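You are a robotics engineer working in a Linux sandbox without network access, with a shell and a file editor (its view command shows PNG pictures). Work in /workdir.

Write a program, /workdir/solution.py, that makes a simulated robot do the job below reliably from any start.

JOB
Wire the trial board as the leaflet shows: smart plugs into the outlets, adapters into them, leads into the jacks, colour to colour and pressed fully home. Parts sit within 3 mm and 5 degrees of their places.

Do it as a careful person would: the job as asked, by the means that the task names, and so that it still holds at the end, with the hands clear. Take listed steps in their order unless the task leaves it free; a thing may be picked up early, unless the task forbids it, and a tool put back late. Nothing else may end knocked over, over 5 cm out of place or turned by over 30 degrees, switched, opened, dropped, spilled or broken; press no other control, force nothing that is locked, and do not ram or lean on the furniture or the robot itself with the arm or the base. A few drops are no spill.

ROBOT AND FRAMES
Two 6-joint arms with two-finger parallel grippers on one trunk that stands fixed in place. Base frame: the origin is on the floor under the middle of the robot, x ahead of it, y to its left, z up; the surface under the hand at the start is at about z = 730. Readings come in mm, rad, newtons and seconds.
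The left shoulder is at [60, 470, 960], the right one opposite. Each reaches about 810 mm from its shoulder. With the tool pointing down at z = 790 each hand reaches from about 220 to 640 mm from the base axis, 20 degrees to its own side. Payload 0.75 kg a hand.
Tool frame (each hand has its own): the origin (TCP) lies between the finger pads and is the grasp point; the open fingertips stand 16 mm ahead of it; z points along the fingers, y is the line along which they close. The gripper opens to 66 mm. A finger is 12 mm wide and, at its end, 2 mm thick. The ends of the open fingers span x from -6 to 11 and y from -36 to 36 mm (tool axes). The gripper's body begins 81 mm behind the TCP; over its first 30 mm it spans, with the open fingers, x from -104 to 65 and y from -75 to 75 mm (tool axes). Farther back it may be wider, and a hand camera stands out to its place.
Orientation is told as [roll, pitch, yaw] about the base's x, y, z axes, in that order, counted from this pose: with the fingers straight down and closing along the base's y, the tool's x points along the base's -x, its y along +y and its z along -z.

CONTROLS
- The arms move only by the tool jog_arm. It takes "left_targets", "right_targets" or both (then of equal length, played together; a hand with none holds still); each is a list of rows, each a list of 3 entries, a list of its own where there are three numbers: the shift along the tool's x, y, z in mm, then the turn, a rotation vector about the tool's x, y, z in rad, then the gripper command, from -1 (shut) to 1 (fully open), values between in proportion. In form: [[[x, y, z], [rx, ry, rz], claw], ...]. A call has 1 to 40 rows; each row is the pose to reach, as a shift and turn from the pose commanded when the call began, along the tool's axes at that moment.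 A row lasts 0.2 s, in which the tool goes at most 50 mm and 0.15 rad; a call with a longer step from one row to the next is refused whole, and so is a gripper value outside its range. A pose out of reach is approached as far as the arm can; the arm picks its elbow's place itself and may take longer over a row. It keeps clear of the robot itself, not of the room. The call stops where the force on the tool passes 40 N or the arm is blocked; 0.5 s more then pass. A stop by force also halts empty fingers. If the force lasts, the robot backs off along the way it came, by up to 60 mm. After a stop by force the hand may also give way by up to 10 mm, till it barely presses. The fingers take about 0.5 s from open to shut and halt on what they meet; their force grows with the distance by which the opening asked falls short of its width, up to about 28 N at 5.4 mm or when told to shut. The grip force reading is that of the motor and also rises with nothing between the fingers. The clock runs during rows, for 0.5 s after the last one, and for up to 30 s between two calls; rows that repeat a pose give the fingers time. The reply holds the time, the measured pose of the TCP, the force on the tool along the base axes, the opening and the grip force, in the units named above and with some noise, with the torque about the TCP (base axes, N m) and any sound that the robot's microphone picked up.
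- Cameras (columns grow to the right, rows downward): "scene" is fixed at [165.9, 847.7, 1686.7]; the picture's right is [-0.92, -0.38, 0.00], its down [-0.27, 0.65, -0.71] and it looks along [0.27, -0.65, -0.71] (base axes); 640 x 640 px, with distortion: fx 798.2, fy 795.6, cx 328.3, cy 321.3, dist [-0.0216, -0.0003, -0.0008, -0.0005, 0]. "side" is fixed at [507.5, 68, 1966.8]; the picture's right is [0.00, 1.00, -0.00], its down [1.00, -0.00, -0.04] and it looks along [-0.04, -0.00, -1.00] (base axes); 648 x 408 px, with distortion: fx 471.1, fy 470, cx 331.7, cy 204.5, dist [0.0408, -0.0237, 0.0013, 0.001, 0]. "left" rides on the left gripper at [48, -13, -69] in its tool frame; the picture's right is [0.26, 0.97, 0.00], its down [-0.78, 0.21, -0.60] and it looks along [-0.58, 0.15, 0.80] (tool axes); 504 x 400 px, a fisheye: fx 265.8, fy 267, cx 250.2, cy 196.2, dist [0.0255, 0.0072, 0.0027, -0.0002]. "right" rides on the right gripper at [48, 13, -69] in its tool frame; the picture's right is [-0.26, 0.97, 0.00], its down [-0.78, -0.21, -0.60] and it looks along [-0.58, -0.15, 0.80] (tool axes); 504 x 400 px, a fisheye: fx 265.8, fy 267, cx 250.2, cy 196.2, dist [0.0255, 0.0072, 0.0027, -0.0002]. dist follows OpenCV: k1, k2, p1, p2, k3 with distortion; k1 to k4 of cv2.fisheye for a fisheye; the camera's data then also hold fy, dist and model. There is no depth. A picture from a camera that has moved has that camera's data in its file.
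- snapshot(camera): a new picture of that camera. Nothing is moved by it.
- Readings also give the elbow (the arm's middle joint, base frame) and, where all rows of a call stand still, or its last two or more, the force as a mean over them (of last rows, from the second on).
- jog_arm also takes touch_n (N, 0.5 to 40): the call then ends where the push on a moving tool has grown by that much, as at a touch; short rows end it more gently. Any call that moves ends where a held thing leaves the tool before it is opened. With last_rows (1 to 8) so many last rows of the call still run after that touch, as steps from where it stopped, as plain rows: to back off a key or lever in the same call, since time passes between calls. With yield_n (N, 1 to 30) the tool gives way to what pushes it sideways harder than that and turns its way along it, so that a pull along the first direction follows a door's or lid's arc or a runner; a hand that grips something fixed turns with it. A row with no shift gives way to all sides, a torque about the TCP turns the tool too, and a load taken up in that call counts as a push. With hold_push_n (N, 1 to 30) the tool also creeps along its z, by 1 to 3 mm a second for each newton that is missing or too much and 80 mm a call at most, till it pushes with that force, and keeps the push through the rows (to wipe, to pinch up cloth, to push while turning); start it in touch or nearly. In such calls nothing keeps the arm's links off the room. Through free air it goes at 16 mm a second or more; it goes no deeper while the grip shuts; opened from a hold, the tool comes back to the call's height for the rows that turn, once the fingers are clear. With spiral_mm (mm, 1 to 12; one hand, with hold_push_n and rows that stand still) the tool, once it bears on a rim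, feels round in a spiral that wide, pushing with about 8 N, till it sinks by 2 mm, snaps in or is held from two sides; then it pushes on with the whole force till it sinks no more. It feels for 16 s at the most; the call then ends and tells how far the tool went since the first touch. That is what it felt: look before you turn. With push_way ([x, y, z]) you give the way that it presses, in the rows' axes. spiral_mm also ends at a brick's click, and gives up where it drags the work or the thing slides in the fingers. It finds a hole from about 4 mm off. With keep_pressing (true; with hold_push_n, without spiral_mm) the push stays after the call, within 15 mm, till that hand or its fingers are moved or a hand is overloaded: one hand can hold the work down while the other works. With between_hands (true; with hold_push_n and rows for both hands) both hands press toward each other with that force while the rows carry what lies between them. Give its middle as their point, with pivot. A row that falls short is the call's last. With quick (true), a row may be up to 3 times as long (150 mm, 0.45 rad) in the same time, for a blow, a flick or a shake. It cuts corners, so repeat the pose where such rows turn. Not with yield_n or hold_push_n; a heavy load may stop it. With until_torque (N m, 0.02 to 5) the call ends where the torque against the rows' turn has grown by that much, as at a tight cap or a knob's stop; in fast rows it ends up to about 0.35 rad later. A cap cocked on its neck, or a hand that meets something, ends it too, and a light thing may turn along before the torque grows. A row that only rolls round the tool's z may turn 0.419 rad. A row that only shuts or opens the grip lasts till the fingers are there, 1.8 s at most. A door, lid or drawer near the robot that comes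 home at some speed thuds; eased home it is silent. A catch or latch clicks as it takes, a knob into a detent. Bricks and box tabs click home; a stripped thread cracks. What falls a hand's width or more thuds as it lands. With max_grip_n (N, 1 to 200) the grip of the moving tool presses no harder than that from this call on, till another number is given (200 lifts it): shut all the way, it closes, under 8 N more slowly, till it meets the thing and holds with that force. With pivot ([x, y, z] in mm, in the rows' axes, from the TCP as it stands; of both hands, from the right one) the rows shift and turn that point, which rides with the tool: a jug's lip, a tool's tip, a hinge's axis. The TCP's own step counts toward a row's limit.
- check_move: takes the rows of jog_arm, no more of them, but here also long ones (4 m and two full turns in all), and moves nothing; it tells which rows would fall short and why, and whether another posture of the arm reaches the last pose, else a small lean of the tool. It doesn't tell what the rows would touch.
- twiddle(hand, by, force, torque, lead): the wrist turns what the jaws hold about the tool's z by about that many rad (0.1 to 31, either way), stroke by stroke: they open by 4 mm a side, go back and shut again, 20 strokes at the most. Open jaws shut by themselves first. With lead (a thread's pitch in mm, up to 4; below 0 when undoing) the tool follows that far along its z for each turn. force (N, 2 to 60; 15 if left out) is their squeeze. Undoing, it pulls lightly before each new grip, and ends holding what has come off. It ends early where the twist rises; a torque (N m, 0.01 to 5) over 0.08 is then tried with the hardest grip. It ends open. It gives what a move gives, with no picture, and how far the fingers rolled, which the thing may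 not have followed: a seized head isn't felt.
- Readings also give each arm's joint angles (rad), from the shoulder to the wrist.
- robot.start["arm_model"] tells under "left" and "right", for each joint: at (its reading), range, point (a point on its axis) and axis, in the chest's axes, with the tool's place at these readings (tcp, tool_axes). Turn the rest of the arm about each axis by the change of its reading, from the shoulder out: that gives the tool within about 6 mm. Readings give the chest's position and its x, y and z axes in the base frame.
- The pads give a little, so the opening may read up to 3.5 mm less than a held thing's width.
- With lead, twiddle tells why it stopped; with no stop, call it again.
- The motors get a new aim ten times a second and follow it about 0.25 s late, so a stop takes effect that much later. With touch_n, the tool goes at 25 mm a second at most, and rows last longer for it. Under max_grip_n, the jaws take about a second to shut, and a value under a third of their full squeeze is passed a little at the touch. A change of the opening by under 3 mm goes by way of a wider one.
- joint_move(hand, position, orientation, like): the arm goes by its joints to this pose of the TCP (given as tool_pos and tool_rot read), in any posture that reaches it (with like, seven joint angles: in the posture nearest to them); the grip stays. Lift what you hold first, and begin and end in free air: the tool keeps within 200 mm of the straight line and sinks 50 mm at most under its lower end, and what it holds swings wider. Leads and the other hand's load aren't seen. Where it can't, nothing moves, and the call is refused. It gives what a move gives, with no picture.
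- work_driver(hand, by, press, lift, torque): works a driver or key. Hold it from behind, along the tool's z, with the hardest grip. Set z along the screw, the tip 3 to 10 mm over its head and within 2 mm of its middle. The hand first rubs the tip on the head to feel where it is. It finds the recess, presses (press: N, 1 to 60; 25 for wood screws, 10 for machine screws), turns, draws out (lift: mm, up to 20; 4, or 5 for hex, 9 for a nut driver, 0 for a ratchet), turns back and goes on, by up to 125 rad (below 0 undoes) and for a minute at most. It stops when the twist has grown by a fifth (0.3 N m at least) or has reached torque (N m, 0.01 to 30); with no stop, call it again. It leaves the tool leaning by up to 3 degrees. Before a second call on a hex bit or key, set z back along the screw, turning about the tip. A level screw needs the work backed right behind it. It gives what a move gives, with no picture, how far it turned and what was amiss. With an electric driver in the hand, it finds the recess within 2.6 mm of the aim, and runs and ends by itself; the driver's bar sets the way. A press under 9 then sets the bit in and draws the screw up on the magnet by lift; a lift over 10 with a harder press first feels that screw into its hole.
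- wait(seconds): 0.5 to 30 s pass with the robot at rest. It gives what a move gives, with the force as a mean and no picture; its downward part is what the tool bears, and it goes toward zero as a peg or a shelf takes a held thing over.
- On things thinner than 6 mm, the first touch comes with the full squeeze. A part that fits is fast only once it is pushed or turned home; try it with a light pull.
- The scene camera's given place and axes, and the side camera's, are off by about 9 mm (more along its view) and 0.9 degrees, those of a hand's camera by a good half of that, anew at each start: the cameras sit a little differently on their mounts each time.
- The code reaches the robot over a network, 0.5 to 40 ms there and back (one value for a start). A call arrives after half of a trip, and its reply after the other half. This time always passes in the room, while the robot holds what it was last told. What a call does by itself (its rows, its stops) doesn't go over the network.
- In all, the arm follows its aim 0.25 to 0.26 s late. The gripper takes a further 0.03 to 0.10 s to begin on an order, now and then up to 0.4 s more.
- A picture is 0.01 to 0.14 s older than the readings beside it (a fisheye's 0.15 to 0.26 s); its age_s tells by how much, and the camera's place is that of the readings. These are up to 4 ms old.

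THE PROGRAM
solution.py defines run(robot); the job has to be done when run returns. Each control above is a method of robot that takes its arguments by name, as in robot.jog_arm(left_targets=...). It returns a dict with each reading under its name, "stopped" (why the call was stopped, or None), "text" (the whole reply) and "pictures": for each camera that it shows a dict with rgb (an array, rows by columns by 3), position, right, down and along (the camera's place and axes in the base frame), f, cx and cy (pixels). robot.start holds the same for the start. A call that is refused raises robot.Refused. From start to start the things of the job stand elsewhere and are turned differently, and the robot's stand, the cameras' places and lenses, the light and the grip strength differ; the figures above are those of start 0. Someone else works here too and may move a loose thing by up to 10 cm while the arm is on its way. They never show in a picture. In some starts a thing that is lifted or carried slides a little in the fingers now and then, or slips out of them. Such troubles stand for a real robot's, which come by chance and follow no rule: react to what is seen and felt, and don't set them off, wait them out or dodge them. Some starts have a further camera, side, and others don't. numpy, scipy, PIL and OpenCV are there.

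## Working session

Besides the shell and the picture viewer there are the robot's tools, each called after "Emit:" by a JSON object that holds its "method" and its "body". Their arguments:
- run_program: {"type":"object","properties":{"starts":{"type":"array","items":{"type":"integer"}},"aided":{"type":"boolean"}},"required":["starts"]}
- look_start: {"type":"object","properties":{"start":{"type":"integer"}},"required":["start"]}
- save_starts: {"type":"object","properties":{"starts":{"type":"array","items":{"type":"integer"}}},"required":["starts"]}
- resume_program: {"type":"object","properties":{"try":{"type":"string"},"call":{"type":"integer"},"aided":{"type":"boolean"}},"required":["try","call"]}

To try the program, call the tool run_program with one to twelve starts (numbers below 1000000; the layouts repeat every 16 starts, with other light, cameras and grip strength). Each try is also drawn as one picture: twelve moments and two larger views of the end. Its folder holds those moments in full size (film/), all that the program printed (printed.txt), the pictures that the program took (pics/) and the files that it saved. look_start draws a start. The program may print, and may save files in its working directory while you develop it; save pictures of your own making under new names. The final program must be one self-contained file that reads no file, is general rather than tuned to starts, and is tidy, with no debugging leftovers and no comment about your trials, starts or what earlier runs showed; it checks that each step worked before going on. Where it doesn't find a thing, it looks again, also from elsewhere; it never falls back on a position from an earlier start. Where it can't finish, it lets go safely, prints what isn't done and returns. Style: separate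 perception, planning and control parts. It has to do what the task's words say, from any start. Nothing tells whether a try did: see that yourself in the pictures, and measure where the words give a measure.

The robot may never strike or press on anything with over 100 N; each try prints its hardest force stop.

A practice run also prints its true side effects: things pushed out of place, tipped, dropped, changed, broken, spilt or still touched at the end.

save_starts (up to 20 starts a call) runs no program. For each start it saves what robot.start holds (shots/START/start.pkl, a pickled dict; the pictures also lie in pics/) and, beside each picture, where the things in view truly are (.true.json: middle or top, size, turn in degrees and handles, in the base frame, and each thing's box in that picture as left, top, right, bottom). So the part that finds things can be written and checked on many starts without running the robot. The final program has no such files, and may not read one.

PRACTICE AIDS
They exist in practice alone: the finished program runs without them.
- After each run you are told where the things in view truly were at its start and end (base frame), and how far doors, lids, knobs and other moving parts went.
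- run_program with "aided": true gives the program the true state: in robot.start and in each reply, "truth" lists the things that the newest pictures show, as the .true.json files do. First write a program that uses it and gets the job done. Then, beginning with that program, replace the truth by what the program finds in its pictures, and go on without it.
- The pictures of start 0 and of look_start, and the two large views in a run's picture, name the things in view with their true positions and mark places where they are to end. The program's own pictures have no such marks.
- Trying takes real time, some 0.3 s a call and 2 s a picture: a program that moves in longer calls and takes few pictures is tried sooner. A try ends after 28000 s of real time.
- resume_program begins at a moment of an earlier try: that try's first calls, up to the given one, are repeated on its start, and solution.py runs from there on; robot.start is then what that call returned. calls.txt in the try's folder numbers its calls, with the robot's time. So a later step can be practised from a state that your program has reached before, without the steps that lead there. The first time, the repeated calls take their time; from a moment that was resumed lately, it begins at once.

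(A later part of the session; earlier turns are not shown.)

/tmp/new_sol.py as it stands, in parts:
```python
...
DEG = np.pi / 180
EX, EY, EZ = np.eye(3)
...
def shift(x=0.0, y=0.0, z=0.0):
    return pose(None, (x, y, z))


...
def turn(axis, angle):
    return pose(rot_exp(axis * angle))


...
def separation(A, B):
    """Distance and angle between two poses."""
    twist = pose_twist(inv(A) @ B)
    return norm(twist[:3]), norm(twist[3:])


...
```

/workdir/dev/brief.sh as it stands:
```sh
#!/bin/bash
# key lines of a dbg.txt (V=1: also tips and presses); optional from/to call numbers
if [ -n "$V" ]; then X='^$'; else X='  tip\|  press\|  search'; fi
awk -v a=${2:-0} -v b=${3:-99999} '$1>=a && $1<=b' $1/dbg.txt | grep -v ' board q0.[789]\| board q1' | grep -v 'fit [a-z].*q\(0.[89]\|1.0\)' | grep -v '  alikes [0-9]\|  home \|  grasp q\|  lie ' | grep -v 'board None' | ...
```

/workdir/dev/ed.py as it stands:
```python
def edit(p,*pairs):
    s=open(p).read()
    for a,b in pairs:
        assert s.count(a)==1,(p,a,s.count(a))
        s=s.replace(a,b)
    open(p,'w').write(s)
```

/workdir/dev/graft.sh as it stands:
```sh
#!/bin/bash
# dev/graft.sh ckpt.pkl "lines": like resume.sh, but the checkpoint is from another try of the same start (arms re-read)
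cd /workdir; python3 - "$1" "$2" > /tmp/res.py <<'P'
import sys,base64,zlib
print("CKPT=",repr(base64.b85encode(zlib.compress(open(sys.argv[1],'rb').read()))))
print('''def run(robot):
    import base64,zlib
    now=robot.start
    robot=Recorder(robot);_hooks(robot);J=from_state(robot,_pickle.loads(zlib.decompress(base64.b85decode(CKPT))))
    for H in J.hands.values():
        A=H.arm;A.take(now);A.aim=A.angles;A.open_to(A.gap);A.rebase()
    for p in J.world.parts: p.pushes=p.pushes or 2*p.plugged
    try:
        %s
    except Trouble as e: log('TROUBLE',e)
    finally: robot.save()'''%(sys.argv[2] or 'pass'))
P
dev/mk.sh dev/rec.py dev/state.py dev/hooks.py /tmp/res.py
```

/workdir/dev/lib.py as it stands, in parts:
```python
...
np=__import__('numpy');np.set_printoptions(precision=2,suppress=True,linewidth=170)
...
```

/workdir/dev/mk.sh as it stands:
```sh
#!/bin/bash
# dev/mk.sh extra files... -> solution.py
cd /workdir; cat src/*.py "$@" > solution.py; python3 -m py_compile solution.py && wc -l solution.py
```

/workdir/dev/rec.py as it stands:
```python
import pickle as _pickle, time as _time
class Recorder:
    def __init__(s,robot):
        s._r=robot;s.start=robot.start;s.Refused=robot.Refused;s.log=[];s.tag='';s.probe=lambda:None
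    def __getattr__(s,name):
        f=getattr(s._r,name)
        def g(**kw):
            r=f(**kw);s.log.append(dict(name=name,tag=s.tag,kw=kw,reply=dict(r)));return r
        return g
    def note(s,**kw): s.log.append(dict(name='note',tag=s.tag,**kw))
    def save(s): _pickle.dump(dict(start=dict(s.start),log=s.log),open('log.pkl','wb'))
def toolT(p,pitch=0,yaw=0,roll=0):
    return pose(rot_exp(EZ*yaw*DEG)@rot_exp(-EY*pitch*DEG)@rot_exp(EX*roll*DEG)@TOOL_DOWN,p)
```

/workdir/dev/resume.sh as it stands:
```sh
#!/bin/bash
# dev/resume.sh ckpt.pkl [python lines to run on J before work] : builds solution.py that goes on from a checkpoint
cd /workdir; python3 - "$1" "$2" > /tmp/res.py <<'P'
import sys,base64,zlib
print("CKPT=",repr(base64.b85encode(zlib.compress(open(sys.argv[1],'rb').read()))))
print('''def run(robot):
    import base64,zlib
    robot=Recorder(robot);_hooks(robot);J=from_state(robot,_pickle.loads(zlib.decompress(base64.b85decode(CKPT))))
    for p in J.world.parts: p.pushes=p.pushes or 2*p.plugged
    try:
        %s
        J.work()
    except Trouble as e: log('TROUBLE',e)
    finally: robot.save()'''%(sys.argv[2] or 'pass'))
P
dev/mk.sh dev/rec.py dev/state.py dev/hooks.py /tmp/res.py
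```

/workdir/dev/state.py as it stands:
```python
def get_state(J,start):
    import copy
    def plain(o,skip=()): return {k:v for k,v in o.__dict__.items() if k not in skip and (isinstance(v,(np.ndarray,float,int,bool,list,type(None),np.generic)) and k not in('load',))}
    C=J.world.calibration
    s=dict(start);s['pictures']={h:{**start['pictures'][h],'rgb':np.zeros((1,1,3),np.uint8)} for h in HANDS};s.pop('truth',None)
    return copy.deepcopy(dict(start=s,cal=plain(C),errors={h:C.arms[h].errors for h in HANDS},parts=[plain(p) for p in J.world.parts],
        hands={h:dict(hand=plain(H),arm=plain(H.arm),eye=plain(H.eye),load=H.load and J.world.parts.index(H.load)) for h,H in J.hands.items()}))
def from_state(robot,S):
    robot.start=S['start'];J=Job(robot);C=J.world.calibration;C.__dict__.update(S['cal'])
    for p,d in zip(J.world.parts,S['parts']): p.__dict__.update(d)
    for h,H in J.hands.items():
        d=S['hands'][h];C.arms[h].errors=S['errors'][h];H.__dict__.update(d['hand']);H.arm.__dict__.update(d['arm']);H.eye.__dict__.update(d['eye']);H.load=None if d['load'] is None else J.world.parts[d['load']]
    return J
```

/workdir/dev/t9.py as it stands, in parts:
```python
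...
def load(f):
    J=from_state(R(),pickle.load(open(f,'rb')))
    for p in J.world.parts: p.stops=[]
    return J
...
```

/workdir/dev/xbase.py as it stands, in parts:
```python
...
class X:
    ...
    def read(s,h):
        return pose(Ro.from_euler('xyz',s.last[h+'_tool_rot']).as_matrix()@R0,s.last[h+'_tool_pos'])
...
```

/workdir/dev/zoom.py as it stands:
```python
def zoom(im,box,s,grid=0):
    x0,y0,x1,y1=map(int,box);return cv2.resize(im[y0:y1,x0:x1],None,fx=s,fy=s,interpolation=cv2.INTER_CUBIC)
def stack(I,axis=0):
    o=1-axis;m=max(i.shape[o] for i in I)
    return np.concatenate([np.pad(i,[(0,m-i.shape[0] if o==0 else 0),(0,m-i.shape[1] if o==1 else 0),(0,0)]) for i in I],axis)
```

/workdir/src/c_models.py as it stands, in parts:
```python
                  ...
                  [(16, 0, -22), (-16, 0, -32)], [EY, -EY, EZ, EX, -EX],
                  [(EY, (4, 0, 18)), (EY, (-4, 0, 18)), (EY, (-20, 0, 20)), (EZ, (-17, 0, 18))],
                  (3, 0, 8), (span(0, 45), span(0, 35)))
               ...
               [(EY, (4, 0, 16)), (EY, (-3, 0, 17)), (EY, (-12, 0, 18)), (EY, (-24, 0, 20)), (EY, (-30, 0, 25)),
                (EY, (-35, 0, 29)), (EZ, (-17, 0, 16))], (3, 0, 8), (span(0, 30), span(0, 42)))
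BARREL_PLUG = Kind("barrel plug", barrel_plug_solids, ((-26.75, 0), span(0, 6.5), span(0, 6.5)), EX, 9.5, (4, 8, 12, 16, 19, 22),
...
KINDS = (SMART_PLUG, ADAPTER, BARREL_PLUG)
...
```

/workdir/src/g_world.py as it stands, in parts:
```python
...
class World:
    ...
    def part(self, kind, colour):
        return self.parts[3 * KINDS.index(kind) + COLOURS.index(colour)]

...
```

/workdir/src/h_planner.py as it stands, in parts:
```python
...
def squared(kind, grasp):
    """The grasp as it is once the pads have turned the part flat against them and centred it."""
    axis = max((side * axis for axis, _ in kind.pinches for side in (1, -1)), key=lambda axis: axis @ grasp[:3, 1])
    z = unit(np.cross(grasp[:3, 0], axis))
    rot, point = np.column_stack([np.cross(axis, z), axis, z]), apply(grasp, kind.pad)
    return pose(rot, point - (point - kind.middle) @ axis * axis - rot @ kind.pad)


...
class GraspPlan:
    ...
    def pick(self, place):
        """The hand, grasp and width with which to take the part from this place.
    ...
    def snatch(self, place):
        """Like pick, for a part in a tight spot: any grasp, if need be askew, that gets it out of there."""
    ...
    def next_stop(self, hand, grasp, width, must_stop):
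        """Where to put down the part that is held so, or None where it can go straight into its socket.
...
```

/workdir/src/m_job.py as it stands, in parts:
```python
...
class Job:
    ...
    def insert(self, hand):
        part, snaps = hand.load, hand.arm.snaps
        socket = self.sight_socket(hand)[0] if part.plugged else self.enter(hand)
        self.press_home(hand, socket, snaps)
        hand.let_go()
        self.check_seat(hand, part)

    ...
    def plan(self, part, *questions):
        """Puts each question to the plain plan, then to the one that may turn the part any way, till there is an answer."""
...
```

```bash
cd /workdir; cat > /tmp/q.py <<'E'
exec(open('dev/lib.py').read())
A,B=(pickle.load(open('/tmp/s2_%s.pkl'%t,'rb')) for t in ('old','blade'))
P=[(a,b) for a,b in zip(A,B) if a['held'] and 'barrel' not in a['name']]
d=np.array([separation(a['T'],b['T']) for a,b in P]);print(len(P),np.percentile(d[:,0],[50,90,100]),np.percentile(d[:,1]/DEG,[50,90,100]))
for a,b in zip(A,B):
    if b['q']-a['q']<-.04 or (a['held'] and separation(a['T'],b['T'])[0]>.3): print(a['run'],a['n'],a['name'],a['held'],a['T'][2,:3],'%.2f>%.2f'%(a['q'],b['q']),round(separation(a['T'],b['T'])[0],2))
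E
python3 /tmp/q.py
cat > dev/t10.py <<'E'
exec(open('/workdir/dev/lib.py').read());exec(open('/workdir/dev/state.py').read())
class R: pass
J=from_state(R(),pickle.load(open('runs/032_start161/ckpt_71.pkl','rb')))
def sim(part,T):
    part.pose=T;part.stops=[];J.plans.clear();s=''
    for i in range(7):
        try:
            try: h,g,w=J.plan(part,lambda p:p.pick(T))
            except Trouble: h,g,w=J.plan(part,lambda p:p.snatch(T));s+='SN'
            g=squared(part.kind,g);st=J.plan(part,lambda p:p.next_stop(h,g,w,False))
        except Trouble as e: return s+str(e)
        s+=' %s tilt%d->%s'%(h[0],np.arccos(-(T@g)[2,2])/DEG,'in' if st is None else '%d%s'%(np.arccos(-(st@g)[2,2])/DEG,st[2,:3].round(1)))
        if st is None: break
        part.stops.append(st);T=st;part.pose=T
    return s
k=KINDS[int(sys.argv[1])];p=J.world.part(k,'red')
for x,y in (((550,-415),(340,-100),(690,-200)),((560,420),(380,250),(720,150)))[int(sys.argv[1])]:
    for yaw in range(0,360,90): print(x,y,yaw+20,sim(p,shift(x,y,0)@turn(EZ,(yaw+20)*DEG)@k.falls[yaw//90%2]),flush=True)
E
timeout 560 python3 dev/t10.py 0 > /tmp/o0.txt 2>&1 & timeout 560 python3 dev/t10.py 1 > /tmp/o1.txt 2>&1; wait; cat /tmp/o0.txt /tmp/o1.txt | tr -s ' '
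```

```text
151 [0.01 0.03 0.68] [0.01 0.06 1.36]
019_start100 474 green adapter False [-0.83 -0.03  0.55] 0.81>0.75 0.08
020_start111 180 blue adapter False [-0.18  0.03 -0.98] 0.94>0.88 0.17
020_start118 236 blue adapter False [-0.72  0.05  0.69] 0.85>0.81 1.83
020_start119 515 green adapter True [-1.    0.02 -0.05] 0.82>0.81 0.68
020_start121 375 red adapter False [-0.43 -0.01 -0.9 ] 0.73>0.69 0.02
020_start121 387 red adapter False [ 0.42  0.01 -0.91] 0.73>0.66 0.06
020_start121 392 red adapter False [ 0.74 -0.32 -0.59] 0.78>0.73 0.24
020_start121 401 red adapter False [-0.43 -0.   -0.9 ] 0.74>0.70 0.01
020_start121 406 red adapter False [ 0.74 -0.32 -0.6 ] 0.80>0.75 0.19
020_start121 523 red adapter False [ 0.92 -0.3   0.24] 0.57>0.37 0.17
021_start134 278 red adapter False [ 0.83 -0.06 -0.55] 0.41>0.36 0.04
029_start241 301 red adapter False [ 0.4  -0.05 -0.92] 0.98>0.90 0.01
029_start241 314 red adapter False [0.9  0.33 0.28] 0.40>0.34 0.07
029_start241 321 red adapter False [ 0.4  -0.07 -0.91] 0.80>0.66 0.01
029_start241 342 red adapter False [-0.41  0.02 -0.91] 0.76>0.71 0.02
029_start241 376 red adapter False [ 0.4  -0.08 -0.91] 0.79>0.69 0.02
029_start241 380 red adapter True [ 0.39 -0.11 -0.91] 0.67>0.57 0.01
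029_start241 493 red adapter False [ 0.43 -0.02 -0.9 ] 0.74>0.66 0.03
029_start241 501 red adapter True [ 0.42 -0.11 -0.9 ] 0.65>0.56 0.03
029_start241 503 red adapter True [ 0.02  0.01 -1.  ] 0.73>0.61 0.03
029_start241 519 red adapter False [ 0.43 -0.07 -0.9 ] 0.77>0.64 0.01
029_start241 523 red adapter True [ 0.41 -0.09 -0.91] 0.61>0.51 0.02
029_start241 529 red adapter False [-0.04  0.02 -1.  ] 0.60>0.55 0.05
029_start241 575 red adapter False [-0.44  0.02 -0.9 ] 0.74>0.69 0.01
029_start241 641 red adapter False [ 0.43 -0.06 -0.9 ] 0.77>0.65 0.02
029_start241 649 red adapter True [ 0.06 -0.   -1.  ] 0.73>0.64 0.03
550 -415 20 r tilt45->45[-1. 0. 0.] l tilt22->31[-0.6 0. 0.8] l tilt21->in
550 -415 110 r tilt37->52[-1. 0. 0.] l tilt29->23[-0.6 0. 0.8] l tilt21->in
550 -415 200 r tilt0->0[ 0. -1. 0.] r tilt37->52[-1. 0. 0.] l tilt22->31[-0.6 0. 0.8] l tilt21->in
550 -415 290 r tilt15->15[0. 1. 0.] l tilt45->45[-1. 0. 0.] l tilt22->31[-0.6 0. 0.8] l tilt21->in
340 -100 20 r tilt0->0[ 0. -1. 0.] r tilt37->52[-1. 0. 0.] l tilt22->31[-0.6 0. 0.8] l tilt21->in
340 -100 110 r tilt44->45[-1. 0. 0.] r tilt29->23[-0.6 0. 0.8] l tilt21->in
340 -100 200 r tilt7->7[ 0. -1. 0.] r tilt37->52[-1. 0. 0.] l tilt22->31[-0.6 0. 0.8] l tilt21->in
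340 -100 290 r tilt37->52[-1. 0. 0.] l tilt29->23[-0.6 0. 0.8] l tilt21->in
690 -200 20 r tilt22->22[ 0. -1. 0.] r tilt37->52[-1. 0. 0.] l tilt22->31[-0.6 0. 0.8] l tilt21->in
690 -200 110 no way to grasp the red smart plug
690 -200 200 no way to grasp the red smart plug
690 -200 290 no way to grasp the red smart plug
560 420 20 l tilt45->45[-1. 0. 0.] l tilt22->23[-0.7 0. 0.7] l tilt21->in
560 420 110 l tilt7->7[0. 1. 0.] l tilt45->45[-1. 0. 0.] l tilt22->23[-0.7 0. 0.7] l tilt21->in
560 420 200 l tilt7->7[ 0. -1. 0.] l tilt45->45[-1. 0. 0.] l tilt22->23[-0.7 0. 0.7] l tilt21->in
560 420 290 l tilt45->45[-1. 0. 0.] l tilt22->23[-0.7 0. 0.7] l tilt21->in
380 250 20 l tilt45->45[-1. 0. 0.] l tilt22->23[-0.7 0. 0.7] l tilt21->in
380 250 110 l tilt0->0[0. 1. 0.] l tilt45->45[-1. 0. 0.] l tilt22->23[-0.7 0. 0.7] l tilt21->in
380 250 200 l tilt37->52[-1. 0. 0.] l tilt22->23[-0.7 0. 0.7] l tilt21->in
380 250 290 SN l tilt7->7[0. 1. 0.] l tilt45->45[-1. 0. 0.] l tilt22->23[-0.7 0. 0.7] l tilt21->in
720 150 20 no way to grasp the red adapter
720 150 110 no way to grasp the red adapter
720 150 200 no way to grasp the red adapter
720 150 290 no way to grasp the red adapter
```

```bash
cd /workdir; python3 - <<'E'
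import sys;sys.path.insert(0,'dev')
from ed import edit
edit('src/c_models.py',
('''(EZ, (-17, 0, 18))],''','''(EZ, (-17, 0, 18)), (EZ, (16, 0, 18))],'''),
('''(EZ, (-17, 0, 16))], (3''','''(EZ, (-17, 0, 16)), (EZ, (13, 0, 16))], (3'''))
s=open('dev/t10.py').read()
s=s[:s.index('for x,y in')]+'''if len(sys.argv)>2:
    src=open('bak/src_031/h_planner.py').read();exec(src[src.index('@lru_cache'):src.index('def unrolled')])
    for K in KINDS[:2]: K.pinches=K.pinches[:-1]
for x,y in (((690,-200),(700,-400),(550,-415)),((720,150),(770,380),(560,420)))[int(sys.argv[1])]:
    for yaw in range(0,360,90): print(x,y,yaw+20,sim(p,shift(x,y,0)@turn(EZ,(yaw+20)*DEG)@k.falls[yaw//90%2]),flush=True)
'''
open('dev/t10.py','w').write(s)
E
for a in "" old; do timeout 280 python3 dev/t10.py 0 $a > /tmp/o0.txt 2>&1 & timeout 280 python3 dev/t10.py 1 $a > /tmp/o1.txt 2>&1; wait; echo == $a; cat /tmp/o0.txt /tmp/o1.txt | tr -s ' ' | sed 's/tilt//g'; done
```

```text
==
690 -200 20 r 22->22[ 0. -1. 0.] r 37->52[-1. 0. 0.] l 22->31[-0.6 0. 0.8] l 21->in
690 -200 110 no way to grasp the red smart plug
690 -200 200 r 29->29[ 0. -1. 0.] r 37->52[-1. 0. 0.] l 22->31[-0.6 0. 0.8] l 21->in
690 -200 290 no way to grasp the red smart plug
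700 -400 20 r 37->52[-1. 0. 0.] l 22->31[-0.6 0. 0.8] l 21->in
700 -400 110 SN r 7->7[0. 1. 0.] l 45->45[-1. 0. 0.] l 22->31[-0.6 0. 0.8] l 21->in
700 -400 200 r 37->52[1. 0. 0.] l 37->25[0.4 0. 0.9] l 26->in
700 -400 290 SN r 7->7[0. 1. 0.] r 37->52[-1. 0. 0.] l 29->23[-0.6 0. 0.8] l 21->in
550 -415 20 r 45->45[-1. 0. 0.] l 22->31[-0.6 0. 0.8] l 21->in
550 -415 110 r 37->52[-1. 0. 0.] l 29->23[-0.6 0. 0.8] l 21->in
550 -415 200 r 45->45[1. 0. 0.] r 29->33[0.4 0. 0.9] l 26->in
550 -415 290 r 37->52[1. 0. 0.] r 29->33[0.4 0. 0.9] l 26->in
720 150 20 no way to grasp the red adapter
720 150 110 no way to grasp the red adapter
720 150 200 SN l 52->52[ 0. -1. 0.] r 45->45[-1. 0. 0.] l 45->in
720 150 290 no way to grasp the red adapter
770 380 20 no way to grasp the red adapter
770 380 110 no way to grasp the red adapter
770 380 200 no way to grasp the red adapter
770 380 290 no way to grasp the red adapter
560 420 20 l 45->45[-1. 0. 0.] l 22->23[-0.7 0. 0.7] l 21->in
560 420 110 l 7->7[0. 1. 0.] l 45->45[-1. 0. 0.] l 22->23[-0.7 0. 0.7] l 21->in
560 420 200 l 7->7[ 0. -1. 0.] l 45->45[-1. 0. 0.] l 22->23[-0.7 0. 0.7] l 21->in
560 420 290 l 45->45[-1. 0. 0.] l 22->23[-0.7 0. 0.7] l 21->in
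== old
690 -200 20 r 22->22[ 0. -1. 0.] r 37->52[-1. 0. 0.] l 22->31[-0.6 0. 0.8] l 21->in
690 -200 110 no way to grasp the red smart plug
690 -200 200 SN r 37->37[ 0. -1. 0.] r 37->52[-1. 0. 0.] l 22->31[-0.6 0. 0.8] l 21->in
690 -200 290 no way to grasp the red smart plug
700 -400 20 r 37->52[-1. 0. 0.] l 22->31[-0.6 0. 0.8] l 21->in
700 -400 110 SN r 7->7[0. 1. 0.] l 45->45[-1. 0. 0.] l 22->31[-0.6 0. 0.8] l 21->in
700 -400 200 r 37->52[1. 0. 0.] r 29->33[0.4 0. 0.9] l 26->in
700 -400 290 SN r 7->7[0. 1. 0.] r 37->52[-1. 0. 0.] l 29->23[-0.6 0. 0.8] l 21->in
550 -415 20 r 45->45[-1. 0. 0.] l 22->31[-0.6 0. 0.8] l 21->in
550 -415 110 r 37->52[-1. 0. 0.] l 29->23[-0.6 0. 0.8] l 21->in
550 -415 200 r 52->37[1. 0. 0.] r 29->33[0.4 0. 0.9] l 26->in
550 -415 290 r 37->52[1. 0. 0.] r 29->33[0.4 0. 0.9] l 26->in
720 150 20 no way to grasp the red adapter
720 150 110 no way to grasp the red adapter
720 150 200 no way to grasp the red adapter
720 150 290 no way to grasp the red adapter
770 380 20 no way to grasp the red adapter
770 380 110 no way to grasp the red adapter
770 380 200 no way to grasp the red adapter
770 380 290 no way to grasp the red adapter
560 420 20 l 45->45[-1. 0. 0.] l 22->23[-0.7 0. 0.7] l 21->in
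560 420 110 l 7->7[0. 1. 0.] l 45->45[-1. 0. 0.] l 22->23[-0.7 0. 0.7] l 21->in
560 420 200 l 7->7[ 0. -1. 0.] l 45->45[-1. 0. 0.] l 22->23[-0.7 0. 0.7] l 21->in
560 420 290 l 45->45[-1. 0. 0.] l 22->23[-0.7 0. 0.7] l 21->in
```

```bash
cd /workdir; diff -r bak/src_031 src | head -120; cat dev/drops.py; cmp solution.py bak/final_031.py && echo "solution.py = final_031"
```

```text
diff -r bak/src_031/b_shapes.py src/b_shapes.py
13c13
<     "blue": (0.38, 0.56, 0.96), "button": (1.05, 1.08, 1.12),
---
>     "blue": (0.38, 0.56, 0.96), "button": (1.05, 1.08, 1.12), "blade": (0.9, 0.9, 0.9),
diff -r bak/src_031/c_models.py src/c_models.py
32c32
<     return [block(span(0, 3.2), span(y, 0.75), (-16, 0), "metal", rims=(), sides=False) for y in (-6.35, 6.35)]
---
>     return [block(span(0, 3.2), span(y, 0.75), (-16, 0), "blade", rims=(0,)) for y in (-6.35, 6.35)]
164c164
<                   [(EY, (4, 0, 18)), (EY, (-4, 0, 18)), (EY, (-20, 0, 20)), (EZ, (-17, 0, 18))],
---
>                   [(EY, (4, 0, 18)), (EY, (-4, 0, 18)), (EY, (-20, 0, 20)), (EZ, (-17, 0, 18)), (EZ, (16, 0, 18))],
169c169
<                 (EY, (-35, 0, 29)), (EZ, (-17, 0, 16))], (3, 0, 8), (span(0, 30), span(0, 42)))
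---
>                 (EY, (-35, 0, 29)), (EZ, (-17, 0, 16)), (EZ, (13, 0, 16))], (3, 0, 8), (span(0, 30), span(0, 42)))
diff -r bak/src_031/d_vision.py src/d_vision.py
134c134,135
<         good = in_sight & (contrast > 0.55) & (crowding < 0.6 * contrast) & ~masked
---
>         shiny = (material[1:3] == MATERIALS.index("blade")).sum(0) == 1  # may be brighter or darker than what is beside it
>         good = in_sight & ((contrast > 0.55) & (crowding < 0.6 * contrast) | shiny) & ~masked
138c139
<         self.known = material[1:3, good] != UNKNOWN
---
>         self.known, self.shiny = material[1:3, good] != UNKNOWN, shiny[good]
142c143
<         self.weight *= np.clip(contrast[good] / 2, 0.3, 1)
---
>         self.weight *= np.where(self.shiny, 0.5, np.clip(contrast[good] / 2, 0.3, 1))
171a173
>         score[self.shiny] = 0.5 * np.clip(norm(change[self.shiny]) / 0.4 - 0.25, 0, 1)
diff -r bak/src_031/g_world.py src/g_world.py
194,195c194,197
<         part.margin = 0.0 if kind.rolls else min(abs(margin), self.CONVINCED)
<         return fit if margin > -0.22 else rival
---
>         if margin < -0.22:
>             fit, margin = rival, -margin
>         part.margin = 0.0 if kind.rolls else min(margin, self.CONVINCED)
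>         return fit
diff -r bak/src_031/h_planner.py src/h_planner.py
30,31c30,32
<     """Tool poses in a part's axes, and the width that each grips."""
<     poses, widths = [], []
---
>     """Tool poses in a part's axes that keep the fingers off its blades, and the width that each grips."""
>     shape, poses, widths = kind.shapes["red"], [], []
>     on_blades = shape.edge_points[shape.materials[shape.edge_owner] == MATERIALS.index("blade")]
32a34
>         width = axis @ (kind.case[1] - kind.case[0])
37,38c39,42
<                 poses.append(pose(rot, point - rot @ kind.pad))
<                 widths.append(axis @ (kind.case[1] - kind.case[0]))
---
>                 grasp = pose(rot, point - rot @ kind.pad)
>                 if (fingers_shape(width).clearance(apply(inv(grasp), on_blades)) > 1).all():
>                     poses.append(grasp)
>                     widths.append(width)
diff -r bak/src_031/m_job.py src/m_job.py
106a107,113
>         def measure(sideways, yaw):
>             former = part.pose
>             world.measure(hand.look(), part, sideways, yaw)
>             distance, angle = separation(*map(part.kind.levelled, (former, part.pose)))
>             if distance > 20 or angle > 15 * DEG:
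>                 raise Trouble("the %s has moved" % part.name)
> 
109d115
<         planned = part.pose
111,114c117
<         world.measure(hand.look(), part, 8, 5)
<         distance, angle = separation(*map(part.kind.levelled, (planned, part.pose)))
<         if distance > 20 or angle > 15 * DEG:
<             raise Trouble("the %s has moved" % part.name)
---
>         measure(8, 5)
117c120
<         world.measure(hand.look(), part, 3, 2)
---
>         measure(3, 2)


_run=run
class _Budget(BaseException): pass
def run(robot):
    rng=np.random.default_rng(int(abs(np.sum(robot.start['left_tool_pos'])+np.sum(robot.start['right_force']))*1000))
    robot=Recorder(robot);_hooks(robot)
    todo={}
    for kind,n in DROPS:
        for c in rng.permutation(COLOURS)[:n]: todo["%s %s"%(c,kind.name)]=int(rng.integers(1,3))
    log('DROPS',todo)
    travel=Hand.travel
    def tr(s,tool,pace=35.):
        if len([e for e in robot.log if e['name']!='note'])>BUDGET: raise _Budget()
        if s.load and s.load.name in todo and separation(s.tool,tool)[0]>50:
            todo[s.load.name]-=1
            if todo[s.load.name]==0:
                path=[s.arm.aim]+route(s.model,Obstacles(s.world,leads=True),s.outline(),s.arm.aim,s.angles_for(tool))
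                fine=np.concatenate([np.linspace(a,b,int(np.abs(b-a).max()/.05)+2)[1:] for a,b in zip(path,path[1:])])
                s.arm.move(list(fine[:max(1,int(len(fine)*rng.uniform(.25,.9)))]),pace)
                log('DROP',s.load.name,s.tool[:3,3]);s.arm.grip(s.width+14);s.arm.grip(0)
                raise Blocked('dropped')
        travel(s,tool,pace)
    Hand.travel=tr
    try: _run(robot)
    except _Budget: _print('out of budget')
    finally: robot.save()
solution.py = final_031
```

```bash
cd /workdir; cp -r src bak/src_034; dev/graft.sh runs/032_start161/ckpt_71.pkl "p=J.world.part(SMART_PLUG,'red');p.lose();p.lifted=True;J.install(p);J.leave()"; for r in 019_start100 019_start108 020_start126 020_start117; do echo $r $(ls runs/$r | grep ckpt | tr -dc '0-9\n' | sort -n | tr '\n' ' '); dev/brief.sh runs/$r | grep "DROP \|up\[[-0. ]*1\. [-0. ]*\]" | cut -c1-100 | head -6; done
```

```text
2512 solution.py
019_start100 20 54 103 247 340 438 605 685 724 755
113 DROP greenS [380.7 -72.8 858.]
121 PICK greenS left at [365.4 27.1 748.2] y112 up[0 1. -0.] pitch -90*
129 PICK greenS left at [366.9 28.3 747.8] y111 up[0 1. -0.] pitch -90*
141 PICK greenS left at [378.5 23.1 747.2] y123 up[0 1. 0.] pitch -90*
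150 PICK greenS left at [377.1 22.7 747.5] y123 up[0 1. -0.] pitch -90*
169 PICK greenS left at [406.8 10.3 747.] y-43 up[0 -1. -0.] pitch 90*
019_start108 16 41 95 142 410 461 605
153 DROP blueA [478.6 185.7 828.7]
160 PICK blueA left at [517.5 184.1 748.2] y-64 up[-1. 0 0.] pitch 90
199 PICK blueA right at [400.7 -21.7 745.8] y-141 up[0 -1. -0.] pitch -90*
204 PICK blueA right at [419.7 -46.6 744.6] y-141 up[0 1. -0.] pitch -90*
221 PICK blueA right at [338.6 -79.1 748.1] y-138 up[0 -1. -0.] pitch 90*
231 PUT_DOWN [374.4 -29.5 745.5] y100 up[0 -1. 0.] gap 33.7
020_start126 16 56 105 159 269 381 485 520 563
280 DROP redA [355.9 88.2 828.7]
288 PICK redA left at [344.3 73.5 745.] y-19 up[0 1. -0.] pitch -90*
298 PUT_DOWN [374.4 69.5 745.5] y-100 up[0 1. 0.] gap 31.8
304 PICK redA left at [374. 70.1 745.7] y-99 up[0 1. -0.] pitch 90*
313 PUT_DOWN [282. 133.9 750.] y-60 up[-1. 0 0.] gap 32.1
319 PICK redA left at [283.4 132.1 750.6] y93 up[-1. 0 -0.] pitch 68
020_start117 24 64 126 182 289 376 440 466 510
193 DROP blueA [456.6 191.5 825.]
200 PICK blueA left at [467.2 185.7 750.4] y-105 up[-1. 0 -0.] pitch 82
222 PICK blueA right at [289.7 45.6 749.1] y-118 up[-1. 0 0.] pitch 75*
301 DROP redA [509.3 225.9 820.4]
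308 PICK redA left at [534.9 219.1 750.3] y-139 up[-1. 0 -0.] pitch 90*
314 PICK redA left at [534.2 219.4 751.] y-174 up[-1. 0 -0.] pitch 90*
```

Emit:
{"method": "resume_program", "body": {"try": "031_start161", "call": 120}}

```text
start 161: the program ran to its end; ended at 334 s after 75 calls; force stops 0; side effects: none; picture: runs/034_start161/film.png
truly, at the start (base frame, mm): green smart plug middle [597.0, -281.0, 762.0], turned -59.0 degrees; red smart plug middle [634.0, -341.0, 762.0], turned -59.0 degrees; blue smart plug middle [561.0, -221.0, 762.0], turned -59.0 degrees; green adapter middle [660.0, 411.0, 760.0], turned -90.0 degrees; red adapter middle [660.0, 326.0, 760.0], turned -90.0 degrees; blue adapter middle [660.0, 241.0, 760.0], turned -90.0 degrees; green barrel plug middle [377.0, 412.0, 736.0], turned -90.0 degrees; red barrel plug middle [377.0, 327.0, 736.0], turned -90.0 degrees; blue barrel plug middle [376.0, 242.0, 736.0], turned -90.0 degrees; blue adapter lead middle [531.0, 288.0, 736.0]; red adapter lead middle [510.0, 327.0, 736.0]; green adapter lead middle [512.0, 411.0, 735.0]; adapter holder middle [673.0, 326.0, 740.0], turned -90.0 degrees; smart plug holder middle [601.0, -279.0, 740.0], turned -59.0 degrees
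truly, at the end (base frame, mm): green smart plug middle [597.0, -281.0, 762.0], turned -59.0 degrees; red smart plug middle [500.0, 130.0, 781.0], turned -90.0 degrees; blue smart plug middle [500.0, 65.0, 781.0], turned -90.0 degrees; green adapter middle [660.0, 411.0, 760.0], turned -90.0 degrees; red adapter middle [660.0, 326.0, 760.0], turned -90.0 degrees; blue adapter middle [660.0, 241.0, 760.0], turned -90.0 degrees; green barrel plug middle [377.0, 412.0, 736.0], turned -90.0 degrees; red barrel plug middle [377.0, 327.0, 736.0], turned -90.0 degrees; blue barrel plug middle [376.0, 242.0, 736.0], turned -90.0 degrees; green adapter lead middle [512.0, 411.0, 735.0]; red adapter lead middle [510.0, 327.0, 736.0]; blue adapter lead middle [531.0, 288.0, 736.0]; smart plug holder middle [601.0, -279.0, 740.0], turned -59.0 degrees; adapter holder middle [673.0, 326.0, 740.0], turned -90.0 degrees
```

```bash
cd /workdir; grep -v "home\|board" runs/034_start161/dbg.txt | cut -c1-150 | head -24; dev/brief.sh runs/034_start161 | cut -c1-120; cp runs/019_start100/ckpt_103.pkl /tmp/ck.pkl; dev/brief.sh runs/019_start100 100 122 | cut -c1-100;  sed -n 112,118p runs/019_start100/calls.txt; dev/graft.sh /tmp/ck.pkl "p=J.world.part(SMART_PLUG,'green');p.lose();p.lifted=True;p.pose=shift(380,-72,760);J.install(p);J.leave()"
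```

```text
2 LOCATE red smart plug
4   search  red sma q0.96 m98=62 green s q0.99 m94=52 1s
4 PICK red smart plug right at [ 547.6 -410.3  747.9] y30 up[-0.  1. -0.] g[-20.5   7.8  18. ] pitch 90*
6   alikes 0.0>0.2 0.93 0.18u 0.81 0.28 0.89 0.22 0.80 0.10
6   fit red smart plug q0.93 n255 sup0.49 x8 d [ 2.  -0.4  1.3] [-0.7 -0.3  0.7] z749 roll91
9   alikes 0.2>0.4 0.90 0.30 0.79 0.23 0.88 0.25 0.76 0.12
9   fit red smart plug q0.90 n225 sup0.41 x8 d [-0.1  0.5 -0.6] [ 0.1  0.1 -0.6] z749 roll91
13   fit red smart plug q0.99 n176 sup0.44 x1 d [-0.3  1.1  0.2] [-0.3  0.9  0.2] z773 roll90
13   grasp q0.99 [-0.3  1.1  0.2] [-0.3  0.9  0.2]
13 PUT_DOWN [ 378. -120.  756.] y180 up[-1.  0.  0.] gap 36.1
15   grasp q0.97 [ 0.4 -0.6 -0.1] [ 0.2  0.1 -1.4]
19   alikes 0.4>0.7 0.93 0.13u 0.86 0.23 0.88 0.15 0.85 0.10
19   fit red smart plug q0.93 n259 sup0.58 x8 d [ 1.  -3.1  1.8] [-0.4 -0.8  0.8] z755 roll44
19 PICK red smart plug right at [ 376.2 -116.9  755. ] y-135 up[-1.  0.  0.] g[-10.2   0.   23.8] pitch 68
22   alikes 0.7>0.9 0.94 0.20 0.68 0.21 0.90 0.09 0.71 0.22
22   fit red smart plug q0.94 n195 sup0.34 x8 d [ 1.   1.7 -1.3] [-0.1 -0.1 -0.6] z755 roll12
24   alikes 0.9>1.2 0.90 0.19 0.44 0.22 0.85 0.13 0.81 0.19
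24   fit red smart plug q0.90 n182 sup0.38 x8 d [-0.2 -0.5 -0.9] [ 0.2  1.8 -0.3] z756 roll-173
28   fit red smart plug q0.79 n164 sup0.17 x2 d [-0.5  0.1  0.8] [-0.2 -0.1  0.3] z782 roll-176
28   grasp q0.79 [-0.5  0.1  0.8] [-0.2 -0.1  0.3]
28 PUT_DOWN [320.   75.8 745.2] y40 up[-0.6  0.   0.8] gap 35.3
30   grasp q0.90 [-0.3  0.  -0.3] [0.  0.4 0. ]
34   alikes 1.2>1.5 0.95 0.23u 0.45u 0.27u 0.91 0.24u 0.78u 0.37u
34   fit red smart plug q0.95 n182 sup0.52 x8 d [-0.8 -0.9  1.1] [ 0.2 -3.8 -1.1] z747 roll-0
2 LOCATE redS
4 PICK redS right at [547.6 -410.3 747.9] y30 up[0 1. -0.] pitch 90*
13 PUT_DOWN [378. -120 756.] y180 up[-1. 0 0.] gap 36.1
19 PICK redS right at [376.2 -116.9 755.] y-135 up[-1. 0 0.] pitch 68
28 fit redS q0.79 n164 sup0.17 x2 d [-0.5 0.1 0.8] [-0.2 -0.1 0.3] z782 roll-176
28 PUT_DOWN [320 75.8 745.2] y40 up[-0.6 0 0.8] gap 35.3
34 PICK redS left at [320.5 75.1 746.5] y39 up[-0.5 0 0.8] pitch 15
44 INSERT redS left gap 35.4 grasp [0 -15. -0.]
74 SEAT redS [-0.2 0 0.2] [-0.1 0.2 0.1] seated snapped
103 SEAT redS [-0.2 0 0.1] [-0.1 0.4 -0.1] seated snapped
103 PICK greenS right at [613.7 -345. 752.2] y30 pitch 23
112 PUT_DOWN [286.7 -45.7 745.2] y60 up[-0.6 0 0.8] gap 35.1
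113 DROP greenS [380.7 -72.8 858.]
115 PRINT dropped
118 LOCATE greenS
121 PICK greenS left at [365.4 27.1 748.2] y112 up[0 1. -0.] pitch -90*
112 168.2 s snapshot
113 172.8 s jog_arm
114 174.5 s jog_arm
115 175.8 s jog_arm
116 176.9 s jog_arm
117 178.4 s jog_arm
118 180.3 s jog_arm
2512 solution.py
```

Emit:
{"method": "resume_program", "body": {"try": "019_start100", "call": 118}}

```text
start 100: the program ran to its end; ended at 326 s after 81 calls; force stops 0; side effects: none; picture: runs/035_start100/film.png
truly, at the start (base frame, mm): green smart plug middle [611.0, -352.0, 762.0], turned -60.0 degrees; red smart plug middle [647.0, -412.0, 762.0], turned -60.0 degrees; blue smart plug middle [576.0, -291.0, 762.0], turned -60.0 degrees; green adapter middle [626.0, 337.0, 760.0], turned -97.0 degrees; red adapter middle [616.0, 253.0, 760.0], turned -97.0 degrees; blue adapter middle [605.0, 168.0, 760.0], turned -97.0 degrees; green barrel plug middle [345.0, 372.0, 736.0], turned -97.0 degrees; red barrel plug middle [335.0, 287.0, 736.0], turned -97.0 degrees; blue barrel plug middle [324.0, 203.0, 736.0], turned -97.0 degrees; blue adapter lead middle [458.0, 186.0, 735.0]; smart plug holder middle [616.0, -349.0, 740.0], turned -60.0 degrees
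truly, at the end (base frame, mm): green smart plug middle [499.0, 95.0, 781.0], turned -90.0 degrees; red smart plug middle [500.0, 30.0, 781.0], turned -90.0 degrees; blue smart plug middle [500.0, -35.0, 781.0], turned -90.0 degrees; green adapter middle [626.0, 337.0, 760.0], turned -97.0 degrees; red adapter middle [616.0, 253.0, 760.0], turned -97.0 degrees; blue adapter middle [605.0, 168.0, 760.0], turned -97.0 degrees; green barrel plug middle [345.0, 372.0, 736.0], turned -97.0 degrees; red barrel plug middle [335.0, 287.0, 736.0], turned -97.0 degrees; blue barrel plug middle [324.0, 203.0, 736.0], turned -97.0 degrees; green adapter lead middle [479.0, 355.0, 735.0]; red adapter lead middle [468.0, 270.0, 735.0]; blue adapter lead middle [458.0, 186.0, 735.0]; smart plug holder middle [615.0, -349.0, 740.0], turned -60.0 degrees; adapter holder middle [628.0, 251.0, 740.0], turned -97.0 degrees
```

```bash
cd /workdir; dev/brief.sh runs/035_start100 | cut -c1-130; dev/mk.sh; cp solution.py bak/final_034.py; grep -n "pickle\|truth\|Recorder\|CKPT" solution.py | head -3; awk 'length>135' solution.py | wc -l
```

```text
2 LOCATE greenS
8 PICK greenS left at [368.5 16.7 747.8] y-68 up[0 -1. -0.] pitch 90*
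18 PUT_DOWN [378. 80 756.] y180 up[-1. 0 0.] gap 36.5
24 PICK greenS left at [378.4 80.6 756.3] y73 up[-1. 0 -0.] pitch 60
33 PUT_DOWN [318.5 80 745.2] y0 up[-0.6 0 0.8] gap 35.5
39 PICK greenS left at [319.9 76.4 746.1] y-2 up[-0.6 0 0.8] pitch 23
48 INSERT greenS left gap 35.7 grasp [-0.1 -22.3 -0.8]
50 board+ q0.99 n317 s1
80 SEAT greenS [-0.3 0 0.8] [-0.1 -0.3 0.1] seated snapped
2391 solution.py
0
```

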